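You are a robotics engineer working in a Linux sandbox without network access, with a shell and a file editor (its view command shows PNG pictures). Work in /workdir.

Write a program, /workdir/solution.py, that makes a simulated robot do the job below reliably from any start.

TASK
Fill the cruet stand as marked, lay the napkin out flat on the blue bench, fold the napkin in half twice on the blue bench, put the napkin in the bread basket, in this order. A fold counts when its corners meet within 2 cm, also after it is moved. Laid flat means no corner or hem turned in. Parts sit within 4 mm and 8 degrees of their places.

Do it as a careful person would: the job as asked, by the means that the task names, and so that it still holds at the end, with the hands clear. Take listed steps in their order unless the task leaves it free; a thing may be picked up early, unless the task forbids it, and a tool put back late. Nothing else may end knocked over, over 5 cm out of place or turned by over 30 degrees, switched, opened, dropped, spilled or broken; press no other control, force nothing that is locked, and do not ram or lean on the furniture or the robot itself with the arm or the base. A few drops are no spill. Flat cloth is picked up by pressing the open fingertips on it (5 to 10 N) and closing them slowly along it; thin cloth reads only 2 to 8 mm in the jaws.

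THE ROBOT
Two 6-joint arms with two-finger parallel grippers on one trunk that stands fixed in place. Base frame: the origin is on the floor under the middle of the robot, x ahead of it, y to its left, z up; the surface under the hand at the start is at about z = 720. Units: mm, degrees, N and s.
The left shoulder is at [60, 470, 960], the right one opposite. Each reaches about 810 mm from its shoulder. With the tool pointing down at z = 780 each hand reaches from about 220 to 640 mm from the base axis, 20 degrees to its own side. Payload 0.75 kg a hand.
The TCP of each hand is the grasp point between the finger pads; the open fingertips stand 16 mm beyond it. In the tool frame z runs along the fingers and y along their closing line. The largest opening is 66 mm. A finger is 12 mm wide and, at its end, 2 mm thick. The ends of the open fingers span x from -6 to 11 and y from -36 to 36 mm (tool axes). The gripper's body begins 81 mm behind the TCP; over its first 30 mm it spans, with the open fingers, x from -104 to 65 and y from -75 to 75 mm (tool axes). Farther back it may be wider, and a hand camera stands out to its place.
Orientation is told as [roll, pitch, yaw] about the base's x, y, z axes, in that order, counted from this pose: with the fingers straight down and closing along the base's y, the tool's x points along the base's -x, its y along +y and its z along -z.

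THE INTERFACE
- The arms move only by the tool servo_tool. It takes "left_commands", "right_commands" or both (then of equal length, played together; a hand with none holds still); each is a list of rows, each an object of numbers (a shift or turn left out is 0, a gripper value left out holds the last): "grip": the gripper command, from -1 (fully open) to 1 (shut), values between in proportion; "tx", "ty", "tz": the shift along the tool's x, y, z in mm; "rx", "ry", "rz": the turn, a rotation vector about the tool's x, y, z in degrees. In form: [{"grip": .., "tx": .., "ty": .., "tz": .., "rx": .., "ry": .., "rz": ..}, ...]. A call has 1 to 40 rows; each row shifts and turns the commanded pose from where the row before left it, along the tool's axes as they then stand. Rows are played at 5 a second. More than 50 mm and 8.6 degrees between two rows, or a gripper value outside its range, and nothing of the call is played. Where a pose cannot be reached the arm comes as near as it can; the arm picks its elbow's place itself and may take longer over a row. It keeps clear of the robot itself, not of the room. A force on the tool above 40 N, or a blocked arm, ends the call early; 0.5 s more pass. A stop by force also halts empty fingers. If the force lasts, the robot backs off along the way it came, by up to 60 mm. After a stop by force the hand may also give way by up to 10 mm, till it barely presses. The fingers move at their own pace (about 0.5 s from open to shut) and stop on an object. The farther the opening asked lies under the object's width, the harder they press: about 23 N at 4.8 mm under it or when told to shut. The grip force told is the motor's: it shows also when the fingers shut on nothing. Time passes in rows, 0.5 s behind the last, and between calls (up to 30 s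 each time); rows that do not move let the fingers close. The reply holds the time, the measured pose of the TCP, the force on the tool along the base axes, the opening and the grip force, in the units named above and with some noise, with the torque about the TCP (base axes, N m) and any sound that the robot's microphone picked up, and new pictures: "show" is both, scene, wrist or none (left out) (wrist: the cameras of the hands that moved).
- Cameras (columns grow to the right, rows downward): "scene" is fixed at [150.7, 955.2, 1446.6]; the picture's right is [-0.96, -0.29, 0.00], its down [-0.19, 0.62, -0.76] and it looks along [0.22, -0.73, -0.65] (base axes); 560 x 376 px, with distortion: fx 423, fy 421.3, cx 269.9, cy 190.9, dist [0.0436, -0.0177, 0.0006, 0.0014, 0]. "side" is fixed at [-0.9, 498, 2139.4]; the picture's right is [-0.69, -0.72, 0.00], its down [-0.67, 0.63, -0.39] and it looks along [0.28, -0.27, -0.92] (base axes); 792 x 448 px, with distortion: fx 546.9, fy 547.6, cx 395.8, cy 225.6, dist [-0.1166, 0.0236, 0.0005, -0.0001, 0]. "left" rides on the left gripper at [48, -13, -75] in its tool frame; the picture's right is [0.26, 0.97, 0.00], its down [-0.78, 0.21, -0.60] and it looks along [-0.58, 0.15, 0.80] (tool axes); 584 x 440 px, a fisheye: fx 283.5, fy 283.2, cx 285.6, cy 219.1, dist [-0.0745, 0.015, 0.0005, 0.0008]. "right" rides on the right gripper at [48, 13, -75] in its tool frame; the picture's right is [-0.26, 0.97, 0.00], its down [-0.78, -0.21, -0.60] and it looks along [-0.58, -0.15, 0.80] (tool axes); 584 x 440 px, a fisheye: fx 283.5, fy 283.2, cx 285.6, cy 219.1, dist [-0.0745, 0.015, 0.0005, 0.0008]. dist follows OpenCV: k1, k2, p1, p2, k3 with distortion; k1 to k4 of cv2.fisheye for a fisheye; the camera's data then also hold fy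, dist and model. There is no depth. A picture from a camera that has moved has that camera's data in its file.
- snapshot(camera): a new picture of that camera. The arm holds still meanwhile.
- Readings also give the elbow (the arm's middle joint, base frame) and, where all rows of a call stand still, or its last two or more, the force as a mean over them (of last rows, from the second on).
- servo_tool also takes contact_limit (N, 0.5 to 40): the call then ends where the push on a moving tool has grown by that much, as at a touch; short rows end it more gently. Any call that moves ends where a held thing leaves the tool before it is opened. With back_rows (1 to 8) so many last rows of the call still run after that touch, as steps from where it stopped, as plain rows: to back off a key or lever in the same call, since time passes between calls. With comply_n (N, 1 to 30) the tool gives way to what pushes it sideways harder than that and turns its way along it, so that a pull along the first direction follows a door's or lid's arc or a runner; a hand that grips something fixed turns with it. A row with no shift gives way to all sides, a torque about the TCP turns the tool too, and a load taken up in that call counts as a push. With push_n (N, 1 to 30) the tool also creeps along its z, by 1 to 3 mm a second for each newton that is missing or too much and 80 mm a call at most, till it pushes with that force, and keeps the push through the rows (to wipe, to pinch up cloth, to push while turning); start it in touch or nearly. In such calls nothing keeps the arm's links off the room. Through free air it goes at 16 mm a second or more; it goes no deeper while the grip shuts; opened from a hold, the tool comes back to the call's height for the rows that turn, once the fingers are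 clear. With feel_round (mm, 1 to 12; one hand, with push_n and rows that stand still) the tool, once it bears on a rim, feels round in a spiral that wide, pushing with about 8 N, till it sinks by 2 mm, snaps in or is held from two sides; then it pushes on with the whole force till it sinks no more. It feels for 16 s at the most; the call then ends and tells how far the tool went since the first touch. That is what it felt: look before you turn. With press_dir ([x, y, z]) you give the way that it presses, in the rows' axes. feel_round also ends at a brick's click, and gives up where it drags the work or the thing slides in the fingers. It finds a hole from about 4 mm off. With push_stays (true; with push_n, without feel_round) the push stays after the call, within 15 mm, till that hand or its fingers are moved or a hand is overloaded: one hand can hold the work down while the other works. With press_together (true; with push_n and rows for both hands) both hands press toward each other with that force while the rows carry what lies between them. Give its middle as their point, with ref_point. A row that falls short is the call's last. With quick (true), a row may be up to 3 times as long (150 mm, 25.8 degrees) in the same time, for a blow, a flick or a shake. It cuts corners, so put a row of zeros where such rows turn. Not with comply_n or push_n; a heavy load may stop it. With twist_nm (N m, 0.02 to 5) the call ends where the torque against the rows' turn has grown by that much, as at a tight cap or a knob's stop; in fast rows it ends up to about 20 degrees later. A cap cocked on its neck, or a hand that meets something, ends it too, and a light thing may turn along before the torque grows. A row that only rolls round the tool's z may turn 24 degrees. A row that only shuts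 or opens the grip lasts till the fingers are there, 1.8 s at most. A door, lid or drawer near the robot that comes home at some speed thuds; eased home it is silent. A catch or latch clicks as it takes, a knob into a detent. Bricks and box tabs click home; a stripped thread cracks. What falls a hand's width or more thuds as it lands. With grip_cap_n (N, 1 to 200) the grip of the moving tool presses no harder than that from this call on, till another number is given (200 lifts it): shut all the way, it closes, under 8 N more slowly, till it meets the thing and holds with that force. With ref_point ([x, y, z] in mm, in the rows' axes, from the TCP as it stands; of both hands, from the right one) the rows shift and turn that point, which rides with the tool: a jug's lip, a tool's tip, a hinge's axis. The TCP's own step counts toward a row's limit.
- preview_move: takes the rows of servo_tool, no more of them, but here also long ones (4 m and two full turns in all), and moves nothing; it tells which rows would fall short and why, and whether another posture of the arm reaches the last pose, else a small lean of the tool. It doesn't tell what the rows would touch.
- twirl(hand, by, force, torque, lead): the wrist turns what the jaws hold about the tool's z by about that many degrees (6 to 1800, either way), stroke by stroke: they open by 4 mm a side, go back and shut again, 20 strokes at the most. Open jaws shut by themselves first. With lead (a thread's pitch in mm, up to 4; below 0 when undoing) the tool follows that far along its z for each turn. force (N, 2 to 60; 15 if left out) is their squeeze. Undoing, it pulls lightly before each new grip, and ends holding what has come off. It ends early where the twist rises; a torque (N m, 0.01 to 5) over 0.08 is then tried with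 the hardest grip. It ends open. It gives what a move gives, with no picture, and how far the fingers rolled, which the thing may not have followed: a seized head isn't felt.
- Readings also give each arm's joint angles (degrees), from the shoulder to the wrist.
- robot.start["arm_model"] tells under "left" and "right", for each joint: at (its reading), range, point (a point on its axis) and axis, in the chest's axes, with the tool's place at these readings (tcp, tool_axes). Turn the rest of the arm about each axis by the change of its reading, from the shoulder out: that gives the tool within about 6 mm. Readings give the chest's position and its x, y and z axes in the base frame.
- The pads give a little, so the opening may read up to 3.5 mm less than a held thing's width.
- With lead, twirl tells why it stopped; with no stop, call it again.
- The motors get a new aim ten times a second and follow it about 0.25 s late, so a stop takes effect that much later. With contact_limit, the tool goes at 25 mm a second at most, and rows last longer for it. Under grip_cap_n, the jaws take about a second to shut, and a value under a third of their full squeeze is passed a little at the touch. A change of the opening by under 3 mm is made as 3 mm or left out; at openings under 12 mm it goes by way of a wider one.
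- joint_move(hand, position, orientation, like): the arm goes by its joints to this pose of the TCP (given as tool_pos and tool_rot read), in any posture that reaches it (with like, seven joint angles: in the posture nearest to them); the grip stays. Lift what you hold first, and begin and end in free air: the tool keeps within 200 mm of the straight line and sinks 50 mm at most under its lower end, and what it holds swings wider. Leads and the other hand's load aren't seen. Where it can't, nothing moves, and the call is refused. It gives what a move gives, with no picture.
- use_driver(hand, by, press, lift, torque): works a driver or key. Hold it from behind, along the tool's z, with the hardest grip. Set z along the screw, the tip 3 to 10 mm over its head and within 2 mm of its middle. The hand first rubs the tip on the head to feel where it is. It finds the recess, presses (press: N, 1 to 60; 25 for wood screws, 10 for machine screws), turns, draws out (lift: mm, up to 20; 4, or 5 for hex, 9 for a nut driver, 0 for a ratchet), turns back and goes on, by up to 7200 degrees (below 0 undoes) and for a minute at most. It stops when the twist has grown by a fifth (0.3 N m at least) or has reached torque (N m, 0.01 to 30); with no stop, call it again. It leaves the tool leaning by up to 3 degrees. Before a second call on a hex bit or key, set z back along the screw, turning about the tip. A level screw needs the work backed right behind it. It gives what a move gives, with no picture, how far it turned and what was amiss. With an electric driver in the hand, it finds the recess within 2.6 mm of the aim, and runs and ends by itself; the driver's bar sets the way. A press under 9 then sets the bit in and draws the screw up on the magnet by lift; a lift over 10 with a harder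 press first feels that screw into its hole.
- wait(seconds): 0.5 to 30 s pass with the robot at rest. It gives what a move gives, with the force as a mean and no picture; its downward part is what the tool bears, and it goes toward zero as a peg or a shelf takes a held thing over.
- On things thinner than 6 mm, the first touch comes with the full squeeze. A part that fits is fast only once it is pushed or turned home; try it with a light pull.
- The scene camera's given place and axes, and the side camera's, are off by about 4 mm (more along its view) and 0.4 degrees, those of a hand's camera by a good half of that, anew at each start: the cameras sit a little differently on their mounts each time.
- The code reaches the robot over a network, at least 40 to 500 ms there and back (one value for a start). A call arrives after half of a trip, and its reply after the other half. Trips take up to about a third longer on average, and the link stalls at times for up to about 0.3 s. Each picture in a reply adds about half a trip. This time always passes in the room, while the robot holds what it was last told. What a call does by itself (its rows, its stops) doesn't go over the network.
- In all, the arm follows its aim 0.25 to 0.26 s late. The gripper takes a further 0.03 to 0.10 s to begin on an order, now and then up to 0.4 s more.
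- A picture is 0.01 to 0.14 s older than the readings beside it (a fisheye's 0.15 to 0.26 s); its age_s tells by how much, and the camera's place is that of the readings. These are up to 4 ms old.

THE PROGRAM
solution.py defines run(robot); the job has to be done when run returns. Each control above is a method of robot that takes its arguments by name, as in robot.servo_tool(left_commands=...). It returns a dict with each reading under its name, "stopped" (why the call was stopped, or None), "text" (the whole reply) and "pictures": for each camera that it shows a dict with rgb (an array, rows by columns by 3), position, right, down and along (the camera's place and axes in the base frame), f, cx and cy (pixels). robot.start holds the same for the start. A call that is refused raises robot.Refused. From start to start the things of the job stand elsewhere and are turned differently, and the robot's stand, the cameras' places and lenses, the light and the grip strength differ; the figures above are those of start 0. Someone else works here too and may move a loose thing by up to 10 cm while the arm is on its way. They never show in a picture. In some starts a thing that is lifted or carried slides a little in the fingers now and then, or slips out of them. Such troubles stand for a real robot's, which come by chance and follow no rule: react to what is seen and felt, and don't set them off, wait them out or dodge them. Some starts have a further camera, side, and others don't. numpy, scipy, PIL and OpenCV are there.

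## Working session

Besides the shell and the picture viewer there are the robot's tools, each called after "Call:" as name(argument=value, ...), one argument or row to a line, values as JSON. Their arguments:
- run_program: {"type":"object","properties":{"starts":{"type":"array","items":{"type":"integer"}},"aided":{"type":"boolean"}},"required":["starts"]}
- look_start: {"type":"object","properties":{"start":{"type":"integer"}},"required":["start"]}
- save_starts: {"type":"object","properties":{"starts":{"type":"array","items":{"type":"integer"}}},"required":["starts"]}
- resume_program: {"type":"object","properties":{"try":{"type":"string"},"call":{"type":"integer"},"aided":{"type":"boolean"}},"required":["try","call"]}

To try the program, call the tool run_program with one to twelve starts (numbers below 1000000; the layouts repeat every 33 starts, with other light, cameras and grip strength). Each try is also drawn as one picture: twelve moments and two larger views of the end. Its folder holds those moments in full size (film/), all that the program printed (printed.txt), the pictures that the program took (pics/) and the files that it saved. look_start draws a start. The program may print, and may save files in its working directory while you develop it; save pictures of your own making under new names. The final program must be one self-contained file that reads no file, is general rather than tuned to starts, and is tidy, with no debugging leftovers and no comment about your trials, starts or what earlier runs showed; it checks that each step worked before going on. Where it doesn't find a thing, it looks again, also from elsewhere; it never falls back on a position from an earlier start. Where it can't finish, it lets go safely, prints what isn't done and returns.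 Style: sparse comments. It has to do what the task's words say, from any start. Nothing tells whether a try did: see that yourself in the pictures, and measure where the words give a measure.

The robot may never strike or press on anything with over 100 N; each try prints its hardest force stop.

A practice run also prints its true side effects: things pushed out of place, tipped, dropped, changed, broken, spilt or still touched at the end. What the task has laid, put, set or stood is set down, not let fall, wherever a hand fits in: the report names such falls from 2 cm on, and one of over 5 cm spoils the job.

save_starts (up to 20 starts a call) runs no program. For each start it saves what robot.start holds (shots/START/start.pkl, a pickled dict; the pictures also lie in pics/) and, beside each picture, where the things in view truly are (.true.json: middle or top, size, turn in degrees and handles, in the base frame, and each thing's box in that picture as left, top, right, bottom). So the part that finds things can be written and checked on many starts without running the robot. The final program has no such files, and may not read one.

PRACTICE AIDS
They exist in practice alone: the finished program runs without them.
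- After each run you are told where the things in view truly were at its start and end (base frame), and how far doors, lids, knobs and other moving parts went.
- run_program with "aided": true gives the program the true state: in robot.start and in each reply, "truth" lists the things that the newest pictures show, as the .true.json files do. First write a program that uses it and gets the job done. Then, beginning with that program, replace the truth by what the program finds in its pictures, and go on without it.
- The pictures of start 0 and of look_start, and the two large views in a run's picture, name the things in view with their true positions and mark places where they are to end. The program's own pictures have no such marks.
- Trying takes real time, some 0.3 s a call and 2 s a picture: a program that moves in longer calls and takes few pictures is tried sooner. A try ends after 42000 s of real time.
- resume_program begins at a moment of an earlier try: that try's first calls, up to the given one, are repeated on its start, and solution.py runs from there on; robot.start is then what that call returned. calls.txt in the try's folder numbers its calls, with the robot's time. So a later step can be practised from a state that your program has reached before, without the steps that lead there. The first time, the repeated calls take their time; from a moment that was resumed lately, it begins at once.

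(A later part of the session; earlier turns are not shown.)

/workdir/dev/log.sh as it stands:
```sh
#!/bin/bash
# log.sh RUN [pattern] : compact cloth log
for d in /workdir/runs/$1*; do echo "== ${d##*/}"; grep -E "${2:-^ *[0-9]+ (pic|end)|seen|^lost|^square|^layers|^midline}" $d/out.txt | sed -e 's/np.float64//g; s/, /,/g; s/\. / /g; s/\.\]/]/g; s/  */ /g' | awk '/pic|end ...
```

```bash
cd /workdir/dev; for d in ../runs/102_*; do echo "== $d"; grep -E "SEATED|mishap|DONE|FINISHED|Unfinished:|Error|STOP|^lift|^roll" $d/out.txt | cut -c1-170; done; bash log.sh 102_start24 '^ *[0-9]+ pic|seen|^lost|^spread|^trail|^unfurl|^smooth' | cut -c1-215
```

```text
== ../runs/102_start24
SEATED oil 1 z728 t0 | vin 1 z728 t0 | too 1 z728 t0 | sal 0 z728 t0 | pep 0 z728 t0
    J.do_napkin(); print('DONE',g.reply['time_s'])
sol.Unfinished: dev limit
    try: J.finish(); print('FINISHED',g.reply['time_s'])
sol.Unfinished: the napkin does not look neatly folded in the basket
== ../runs/102_start25
SEATED oil 1 z728 t0 | vin 1 z728 t0 | too 1 z728 t0 | sal 2 z728 t0 | pep 0 z728 t0
STOP left 524.6 stopped in row 10 (left hand): the held thing left the tool; the commanded pose is now the [ 2.  -2.1  4.4] [ 1.8 -3.9  7.3]
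STOP right 524.6 stopped in row 10 (left hand): the held thing left the tool; the commanded pose is now the [2.8 2.7 4.3] [2.2 2.9 7.2]
STOP right 863.2 out of reach [-1.  -0.3  0.1] [-86.2 -66.    1.1]
mishap the napkin could not be carried
    J.do_napkin(); print('DONE',g.reply['time_s'])
sol.Unfinished: dev limit
    try: J.finish(); print('FINISHED',g.reply['time_s'])
sol.Unfinished: dev limit
== ../runs/102_start28
SEATED oil 1 z728 t0 | vin 1 z728 t0 | too 1 z728 t0 | sal 1 z728 t0 | pep 2 z728 t0
STOP left 1256.7 stopped in row 1 (right hand): the held thing left the tool; the commanded pose is now the [-0.2  0.8  1.3] [0.9 0.9 0.3]
STOP right 1256.7 stopped in row 1 (right hand): the held thing left the tool; the commanded pose is now the [0.4 0.1 0.3] [0.9 0.2 0.5]
STOP left 1395.6 stopped in row 1 (left hand): the force on the tool passed its limit at 40 N (the readings [ 5.3 -2.7  4.5] [ 5.6 -3.1 13.4]
STOP right 1395.6 stopped in row 1 (left hand): the force on the tool passed its limit at 40 N (the readings [-6.9 -4.7  2.3] [-3.7  4.8 12.7]
    J.do_napkin(); print('DONE',g.reply['time_s'])
sol.Unfinished: dev limit
    try: J.finish(); print('FINISHED',g.reply['time_s'])
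sol.Unfinished: the napkin does not look neatly folded in the basket
== ../runs/102_start29
SEATED oil 1 z728 t0 | vin 1 z728 t0 | too 2 z728 t0 | sal 1 z728 t0 | pep 1 z728 t0
DONE 2018.5
FINISHED 2074.4
== ../runs/102_start31
SEATED oil 2 z728 t0 | vin 1 z728 t0 | too 2 z728 t0 | sal 2 z728 t0 | pep 1 z728 t0
STOP left 1177.7 out of reach [-2.2  2.8  1.2] [-7.2  1.5 92.9]
mishap the napkin could not be carried
STOP left 1573.3 stopped in row 5 (right hand): the held thing left the tool; the commanded pose is now the [ 7.7 -6.1  4.1] [-116.9   -2.7   33.2]
STOP right 1573.3 stopped in row 5 (right hand): the held thing left the tool; the commanded pose is now the [8.4 7.5 3.8] [-118.5    1.4   22.6]
    J.do_napkin(); print('DONE',g.reply['time_s'])
sol.Unfinished: dev limit
    try: J.finish(); print('FINISHED',g.reply['time_s'])
sol.Unfinished: the napkin does not look neatly folded in the basket
== ../runs/102_start32
SEATED oil 2 z728 t0 | vin 0 z728 t0 | too 1 z728 t0 | sal 1 z728 t0 | pep 1 z728 t0
    J.do_napkin(); print('DONE',g.reply['time_s'])
sol.Unfinished: dev limit
    try: J.finish(); print('FINISHED',g.reply['time_s'])
sol.Unfinished: the napkin does not look neatly folded in the basket
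== 102_start24

 321 pic0 0.21 top 70 gaps [81,81] | seen 0.215 [ 89 214 131 232] [11 9 11 10] [17 11] [27,15,19,13]  |trail [383 213] 0.49 left 0 45.0
 367 pic1 0.38 top 40 gaps [93,98] | seen 0.389 [184 352 92 308] [ 2 5 10 22] [15 14] [12,25,28,44]  |spread [([608.0,262.0],0.22),([340.0,101.0],0.5)] -1 45.0 |lost None [2.5,0.0]
 397 pic2 0.27 top 50 gaps [95,97,48,99] | seen 0.278 [166 220 168 160] [ 3 4 14 5] [15 22] [14,24,18,17]  |trail [324 100] 0.56 left 0 66
 443 pic3 0.38 top 37 gaps [] | seen 0.394 [312 515 132 246] [ 1 189 29 16] [53 17] [25,21,68,19]  |spread [([574.0,282.0],0.06),([400.0,-10.0],-0.34)] -1 45.0
 504 pic4 0.43 top 31 gaps [87] | seen 0.442 [220 240 119 342] [ 3 10 13 15] [12 24] [24,15,25,39]  |spread [([363.0,185.0],0.25),([449.0,-51.0],0.34)] 1 45.0
 555 pic5 0.92 top 21 -7.9 284 306 | seen 0.962 [335 331 313 320] 2.8 [ 9 7 11 26] [20 7] [12,12,17,38]  |unfurl [342 161] 38 left 0 0
 578 pic6 0.93 top 22 -1.0 303 320 | seen 0.967 [334 327 315 325] 3.1 [ 8 7 9 12] [9 4] [12,12,19,24]  |smooth 1.0 13 4
 597 pic7 0.94 top 22 -1.7 312 321 | seen 0.989 [332 331 325 328] 2.5 [ 7 5 5 12] [9 4] [12,12,17,26]  |smooth -1.0 35 4
 613 pic8 0.95 top 24 -2.5 315 322 | seen 0.998 [335 325 328 334] 2.2 [ 4 4 6 12] [8 3] [13,12,17,29]  |spread [([291.0,-166.0],0.75),([621.0,-140.0],0.7)] 1 FLIP 45.0
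 661 pic9 0.78 top 14 gaps [] | seen 0.813 [287 338 248 329] [ 8 6 0 14] [9 4] [19,14,13,34]  |unfurl [298 189] 35 left 0 0
 688 pic10 0.78 top 14 gaps [] | seen 0.814 [287 339 248 328] [ 8 6 1 12] [8 4] [15,12,13,32]  |spread [([237.0,-120.0],0.76),([520.0,-164.0],0.7)] -1 45.0
 735 pic11 0.8 top 19 gaps [] | seen 0.824 [341 260 317 289] [ 4 3 14 5] [9 6] [16,11,36,9]  |unfurl [572 124] 36 left -12 0
 756 pic12 0.8 top 19 gaps [] | seen 0.821 [341 259 316 289] [ 4 3 14 4] [9 6] [13,12,34,9]  |spread [([575.0,133.0],0.62),([580.0,-122.0],0.51)] 1 45.0
 802 pic13 0.79 top 16 gaps [] | seen 0.820 [327 260 321 293] [ 6 0 12 5] [8 8] [12,13,33,10]  |unfurl [634 108] 33 left -30 15
 823 pic14 0.79 top 16 gaps [] | seen 0.820 [326 258 322 294] [ 6 1 12 6] [8 8] [12,14,32,10]  |spread [([315.0,128.0],0.75),([313.0,-157.0],0.76)] -1 45.0
 874 pic15 0.76 top 17 gaps [] | seen 0.790 [329 247 307 300] [ 3 3 12 12] [10 10] [17,12,30,14]  |unfurl [549 134] 30 left -6 0
 897 pic16 0.76 top 17 gaps [] | seen 0.786 [328 247 305 299] [ 4 3 10 12] [8 9] [16,12,27,17]  |spread [([555.0,140.0],0.71),([239.0,135.0],0.58)] -1 45.0
 949 pic17 0.96 top 11 -1.4 321 324 | seen 1.016 [331 328 335 338] 0.0 [3 1 6 9] [6 4] [14,14,20,32]  |unfurl [242 171] 33 left 18 0
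 978 pic18 0.96 top 11 -0.0 323 329 | seen 1.011 [330 329 335 334] 0.3 [3 2 6 6] [5 4] [16,16,20,25] 
1026 pic19 fold1 [[265,-99,4],[591,-57,8],[586,-63,5],[260,-89,1]] 0.5 top 18 gaps [8,11] | seen 0.518 [338 171 336 166] [ 5 7 3 11] [9 4] [11,20,14,19] [166 168]
1086 pic26 fold1 [[272,-90,7],[583,-60,9],[577,-66,3],[252,-85,9]] 0.5 top 15 gaps [10,20] | seen 0.510 [338 176 332 157] [14 9 6 5] [13 5] [11,18,16,22] [155 168] |spread [([567.0,100.0],0.71),([237.0,61.0],0.68)] 
1132 pic27 0.49 top 17 gaps [26,38] | seen 0.522 [178 341 155 349] [12 14 10 6] [10 6] [26,14,20,17]  |spread [([240.0,176.0],0.31),([254.0,-172.0],0.45)] -1 45.0
1185 pic28 0.48 top 17 gaps [35,76] | seen 0.500 [194 329 128 363] [19 14 11 5] [12 16] [24,13,25,16]  |trail [229 168] 0.13 left -90 45.0
1234 pic29 0.3 top 38 gaps [] | seen 0.303 [204 120 287 162] [14 2 20 12] [40 50] [12,28,30,11]  |spread [([648.0,218.0],0.03),([445.0,3.0],-0.11)] 1 45.0
1284 pic30 0.38 top 40 gaps [88] | seen 0.406 [300 306 73 237] [17 14 15 11] [14 9] [13,21,33,82]  |spread [([365.0,7.0],0.81),([579.0,-155.0],0.04)] -1 45.0
1339 pic31 0.76 top 21 gaps [] | seen 0.799 [335 200 310 312] [1 8 6 2] [12 72] [17,48,16,14]  |unfurl [ 509 -129] 49 right 0 0
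1362 pic32 0.76 top 21 gaps [] | seen 0.794 [336 197 310 313] [1 8 7 2] [11 77] [15,28,19,13]  |spread [([553.0,143.0],0.78),([498.0,-157.0],0.61)] 1 45.0
1406 pic33 0.95 top 18 -4.0 317 312 | seen 0.991 [328 333 328 328] 2.3 [13 27 6 1] [19 8] [13,31,16,10]  |unfurl [ 625 -129] 32 right -24 0
1429 pic34 0.95 top 15 -3.7 318 312 | seen 0.993 [329 332 329 329] 2.4 [13 20 7 1] [15 5] [13,22,16,10]  |smooth 1.0 21 2
1448 pic35 0.96 top 15 -3.0 320 314 | seen 1.002 [331 333 331 329] 2.3 [12 21 7 2] [15 6] [14,25,17,12] 
1481 pic36 stowed [[319,-78,10],[603,-140,1],[659,168,6],[331,172,2]] 0.83 top 32 -0.8 308 281 | seen 0.242 [ 76 259 139 244] [0 5 5 2] [ 5 10] [12,14,7,12] 
```

```bash
cd /workdir; ls dev dev/parts; wc -l dev/parts/*.py; cat solution.py
```

```text
dev:
__pycache__
build.sh
cal.pkl
ck.py
common.py
devkit.py
f1.py
f2.py
f3.py
f4.py
f5.py
final.py
final_solution.py
fric.pkl
g1.py
g10.py
g11.py
g12.py
g13.py
g14.py
g15.py
g2.py
g3.py
g4.py
g5.py
g6.py
g7.py
g8.py
g9.py
grid.py
h1.py
i1.py
i2.py
i3.py
i4.py
i5.py
i6.py
i7.py
i8.py
i9.py
kin.py
last.sh
log.sh
o.png
o1.png
o2.png
obs.pkl
old
p1.pkl
p1.py
p2.py
parts
parts_093
q1.py
r1.py
r2.py
r3.py
s_left.png
s_right.png
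s_scene.png
s_side.png
sh.py
sheet.py
show.py
sol.py
t0.py
t1.py
tops.py
trk.py
x_b.py
x_c.py
x_h.py
x_p.py
x_q.py
x_scan.py
x_stow.py
x_t.py
x_tunnel.py
x_u.py
z1.py
zoom.py

dev/parts:
10_base.py
20_stand.py
30_room.py
40_things.py
50_survey.py
52_mover.py
55_fill.py
60_napkin.py
70_cloth.py
75_scoop.py
80_job.py
   398 dev/parts/10_base.py
   253 dev/parts/20_stand.py
   172 dev/parts/30_room.py
   242 dev/parts/40_things.py
   160 dev/parts/50_survey.py
    86 dev/parts/52_mover.py
   468 dev/parts/55_fill.py
   221 dev/parts/60_napkin.py
   479 dev/parts/70_cloth.py
   261 dev/parts/75_scoop.py
   104 dev/parts/80_job.py
  2844 total
import sys; sys.path.insert(0,'/workdir/dev')
from devkit import *
def setup(D): D.says=('laid','lifted','under','narrow','clamped')
def run(robot): whole(robot,30,True,setup)
```

```bash
cd /workdir; cat dev/parts/60_napkin.py
```

```text
# ---------------------------------------------------------------- seeing the napkin

SIDE = 330.0
BLUNT = 29.0  # a tip that is wider than this is turned in
CHECK = 29.3  # the period of the checks; the napkin's midlines are borders between stripes


def hues(rgb):
    """Redness against green, and warmth against blue."""
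    r, g, b = np.moveaxis(rgb, -1, 0) + 4
    return (r - g) / (r + g), (r - b) / (r + b), (g - b) / (g + b)


def spread_out(values, known, sigma):
    """Fills a raster from its known cells."""
    known = known.astype(np.float32)
    blur = lambda image: cv2.GaussianBlur(image, (0, 0), sigma)
    return (blur(values * known) + 1e-3 * np.median(values[known > 0])) / (blur(known) + 1e-3)


def cloth_in(view, grid, room, z):
    """For each cell: whether this picture shows cloth there, and whether it shows the cell at all."""
    points = at_height(grid.points, z)
    pixels = view.project(points)
    rgb = sample(smooth(view, 0.5), pixels)
    hidden = room.hidden(view, 4)
    paint_hull(hidden, view, on_stand(room.stand, box_surface((-85, 85), (-70, 70), (-26, 0), 200)))
    shown = (sample(hidden, pixels, 1) == 0) & (room.before_ledge(points) > 6) & (points[..., 0] > room.front + 3)
    red, warm, yellow = hues(rgb)
    checks = shown & (red > 0.24) & (yellow < 0.4 * red) & (rgb[..., 0] > 45)
    checks = cv2.morphologyEx(checks.astype(np.uint8), cv2.MORPH_OPEN, disc(2 / grid.step))
    if checks.sum() * grid.step ** 2 < 200:
        return np.zeros(grid.shape, bool), shown, red
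    distance = ndimage.distance_transform_edt(checks == 0) * grid.step
    near = shown & (distance < 18) & (warm > -0.08)
    whites = near & (red < np.percentile(red[near], 25))
    white, tint = np.median(warm[whites]), np.median(yellow[whites])
    bench = spread_out(warm, shown & (distance > 30) & (warm < white - 0.03), 12 / grid.step)
    cloth = shown & (distance < 45) & (warm > (white + bench) / 2) & (yellow < tint + 0.06 + 0.3 * np.maximum(red, 0))
    return cloth, shown, red


class Corner:
    """A tip of the outline; trueness tells how well it and its checks match a flat corner of the napkin."""

    def __init__(self, napkin, index):
        outline = napkin.outline
        self.tip = outline[index]
        near = napkin.inner[norm(napkin.inner - self.tip) < 55]
        self.inward = heading(near.mean(0) - self.tip)
        self.opening = len(near) * 9 / (np.pi * 55 ** 2) * 360
        fits = [self.match(napkin, self.inward + turned) for turned in range(-16, 17, 4)]
        self.trueness, point, inward = max(fits, key=lambda fit: fit[0])
        if self.trueness > 0.55:
            self.tip, self.inward = point, inward

    def match(self, napkin, inward):
        axes = np.array([toward(inward - 45), toward(inward + 45)])
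        steps = np.arange(-27, 80, 2.0)
        points = self.tip + np.stack(np.meshgrid(steps, steps, indexing="ij"), -1) @ axes
        cloth, red = (napkin.grid.read(image, points) for image in (napkin.mask.astype(np.float32), napkin.red))
        u, v = np.meshgrid(*[np.arange(-15, 64, 2.0)] * 2, indexing="ij")
        inside = ((u > 0) & (v > 0)).astype(np.float32)
        total = lambda image, weight: cv2.matchTemplate(image, weight.astype(np.float32), cv2.TM_CCORR)
        wrong = (inside.sum() - total(cloth, inside) + total(cloth, 1 - inside)) / inside.sum()
        spread = np.sqrt(np.maximum(total(red ** 2, inside) - total(red, inside) ** 2 / inside.sum(), 1e-3))
        checks = sum(np.abs(total(red, unit((inside * np.sin(2 * np.pi * (w - SIDE / 2) / CHECK)).ravel()).reshape(u.shape)))
                     for w in (u, v)) / spread / np.sqrt(2)
        score = checks - 2 * wrong
        cell = np.array(np.unravel_index(np.argmax(score), score.shape))
        return score.max(), self.tip + (2 * cell - 12) @ axes, inward


class Napkin:
    """The napkin's outline on the bench, from pictures taken at different places."""

    def __init__(self, views, room, z=BENCH_Z + 3):
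        self.grid = grid = Grid((150, -560), (780, 480), 1.0)
        self.views = views  # dev
        masks, shown, reds = map(np.array, zip(*(cloth_in(view, grid, room, z) for view in views)))
        self.sights = list(zip(reds, shown))
        mask = (masks.any(0) & (masks | ~shown).all(0)).astype(np.uint8)
        mask = cv2.morphologyEx(cv2.morphologyEx(mask, cv2.MORPH_CLOSE, disc(2)), cv2.MORPH_OPEN, disc(2))
        contours = cv2.findContours(mask, cv2.RETR_EXTERNAL, cv2.CHAIN_APPROX_NONE)[0]
        self.area = max(map(cv2.contourArea, contours), default=0)
        if self.area:
            contour = max(contours, key=cv2.contourArea)
            self.mask = cv2.drawContours(np.zeros_like(mask), [contour], 0, 1, -1)
            self.outline = grid.point(contour[:, 0, ::-1])
            self.inner = grid.points[::3, ::3][self.mask[::3, ::3] > 0]
            self.middle = self.inner.mean(0)
            nearness = shown / np.array([norm(at_height(grid.points, z) - view.position) ** 6 for view in views])
            self.red = ((reds * nearness).sum(0) / (nearness.sum(0) + 1e-30)).astype(np.float32)

    def corners(self):
        kernel = disc(28).astype(np.float32)
        filled = self.grid.read(cv2.filter2D(self.mask.astype(np.float32), -1, kernel / kernel.sum()), self.outline)
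        tips = (filled < 0.42) & (filled <= ndimage.minimum_filter1d(filled, 61, mode="wrap"))
        return [Corner(self, index) for index in np.flatnonzero(tips & ~np.roll(tips, 1))]

    def frame(self):
        """The corners of the four straight lines that bound the outline best, counterclockwise."""
        box = cv2.boxPoints(cv2.minAreaRect(self.outline.astype(np.float32))).astype(float)
        box = box[np.argsort([heading(point - self.middle) for point in box])]
        for _ in range(3):
            lines = []
            for a, b in zip(box, np.roll(box, -1, 0)):
                along, across = (self.outline - a) @ unit(b - a), (self.outline - a) @ toward(heading(b - a) + 90)
                near = (np.abs(along - norm(b - a) / 2) < norm(b - a) / 2 - 15) & (np.abs(across) < 30)
                if near.sum() < 20:
                    return box
                *way, x, y = cv2.fitLine(self.outline[near].astype(np.float32), cv2.DIST_L2, 0, 0.01, 0.01).ravel()
                lines.append([way[1], -way[0], way[0] * y - way[1] * x])
            meets = np.cross(np.roll(lines, 1, 0), lines)
            box = meets[:, :2] / meets[:, 2:]
        return box

    @property
    def upright(self):
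        """The frame's corners: far left, near left, near right, far right."""
        return np.roll(self.frame, -np.argmax(self.frame @ [1, 1]), 0)

    @property
    def sides(self):
        return norm(np.roll(self.frame, -1, 0) - self.frame)

    def stripe_way(self, about):
        """The direction of the stripes that run near a given one."""
        core = cv2.erode(self.mask, disc(10))[::3, ::3] > 0
        angles = heading(about) + np.arange(-7, 7.1, 0.2)
        strength = np.zeros(len(angles))
        for red, shown in self.sights:
            used = core & shown[::3, ::3]
            points, values = self.grid.points[::3, ::3][used], red[::3, ::3][used]
            bands = (points @ toward(heading(about) + 90) // (2 * CHECK)).astype(int)
            waves = np.exp(2j * np.pi / CHECK * points @ toward(angles + 90))
            for band in np.unique(bands):
                strength += np.abs((values[bands == band] - values.mean()) @ waves[bands == band])
        return toward(angles[np.argmax(strength)])

    def shear(self):
        """By how many degrees the weave is out of square; positive where the frame's first corner is acute."""
        a, b, c, d = self.frame
        return np.degrees(np.arcsin(self.stripe_way(b - a + c - d) @ self.stripe_way(d - a + c - b)))

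    def tips(self):
        """For each corner of the frame: the outline's farthest point, the way into the cloth, and how blunt it is."""
        tips = []
        for corner, before, after in zip(self.frame, np.roll(self.frame, 1, 0), np.roll(self.frame, -1, 0)):
            inward = unit(unit(before - corner) + unit(after - corner))
            depth = self.outline @ inward
            front = self.outline[depth < depth.min() + 5]
            across = front @ toward(heading(inward) + 90)
            middle = (front[np.argmin(across)] + front[np.argmax(across)]) / 2
            tips.append((middle + (depth.min() - middle @ inward) * inward, inward, np.ptp(across)))
        return tips

    @property
    def tip_gaps(self):
        return norm(self.outline[:, None] - self.frame).min(0)

    @property
    def dents(self):
        """How far the outline strays inside and outside its frame."""
        depths = [cv2.pointPolygonTest(self.frame.astype(np.float32), tuple(map(float, point)), True) for point in self.outline[::3]]
        return max(depths), -min(depths)

    def tucks(self, least, most):
        """The tips of a nearly open napkin that are so blunt."""
        return [tip for tip in self.tips if least <= tip[2] < most] if self.area > 0.65 * SIDE ** 2 else []

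    def is_open(self):
        """Whether all four tips show, though there may be rucks."""
        return (self.area > 0.88 * SIDE ** 2 and self.sides.min() > SIDE - 45 and not self.tucks(BLUNT, 999)
                and max(self.dents) < 20)

    def is_flat(self):
        return (self.is_open() and self.area > 0.975 * SIDE ** 2 and self.sides.min() > SIDE - 15
                and self.tip_gaps.max() < 15 and max(self.dents) < 14 and abs(self.shear) < 2)

    def end_widths(self):
        """How wide a strip that runs away from the robot is near its two ends."""
        _, _, near, far = self.upright
        along, across = (self.inner - near) @ unit(far - near), (self.outline - near) @ toward(heading(far - near) + 90)
        places = (self.outline - near) @ unit(far - near)
        return np.array([np.ptp(across[np.abs(places - end) < 40]) for end in (along.min(), along.max())])

    def is_strip(self):
        """Whether it lies folded once, lengthwise away from the robot, with no layer standing out."""
        left, _, right, _ = norm(np.roll(self.upright, -1, 0) - self.upright)
        return (self.area > 0.46 * SIDE ** 2 and min(left, right) > SIDE - 14 and right - left < 13
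                and self.end_widths().max() < 175 and self.tip_gaps.max() < 14 and max(self.dents) < 12)

    def is_square(self):
        return (self.area > 0.225 * SIDE ** 2 and self.sides.max() < 181 and self.tip_gaps.max() < 18
                and max(self.dents) < 14)

    def stripes(self, point, way):
        """The stripes that cross a line through a point, as a wave's amplitude and phase there."""
        along, across = np.arange(-58, 58.1, 2.0), np.arange(-12, 18, 2.0)
        inward = toward(heading(way) + 90)
        inward *= np.sign(inward @ (self.middle - point))
        profile = self.grid.read(self.red, point + along[:, None, None] * way + across[:, None] * inward).mean(1)
        return np.sum((profile - profile.mean()) * np.hanning(len(along)) * np.exp(2j * np.pi * along / CHECK))

    def midline(self, inset, most):
        """Points on the line that halves the napkin, inside its left and its right edge, told by the checks."""
        first = np.argmax(self.frame[:, 1] + np.roll(self.frame[:, 1], -1))
        a, b, c, d = np.roll(self.frame, -first, 0)
        ends, ways = np.array([a + b, c + d]) / 2, unit(np.array([b - a, c - d]))
        points = ends + inset * unit(ends[::-1] - ends)
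        waves = np.array([self.stripes(point, way) for point, way in zip(points, ways)])
        shifts = np.angle(waves * -1j * np.sign(waves.sum().imag)) / (2 * np.pi) * CHECK
        print("midline", shifts, np.abs(waves))
        return points + np.clip(shifts, -most, most)[:, None] * ways
```

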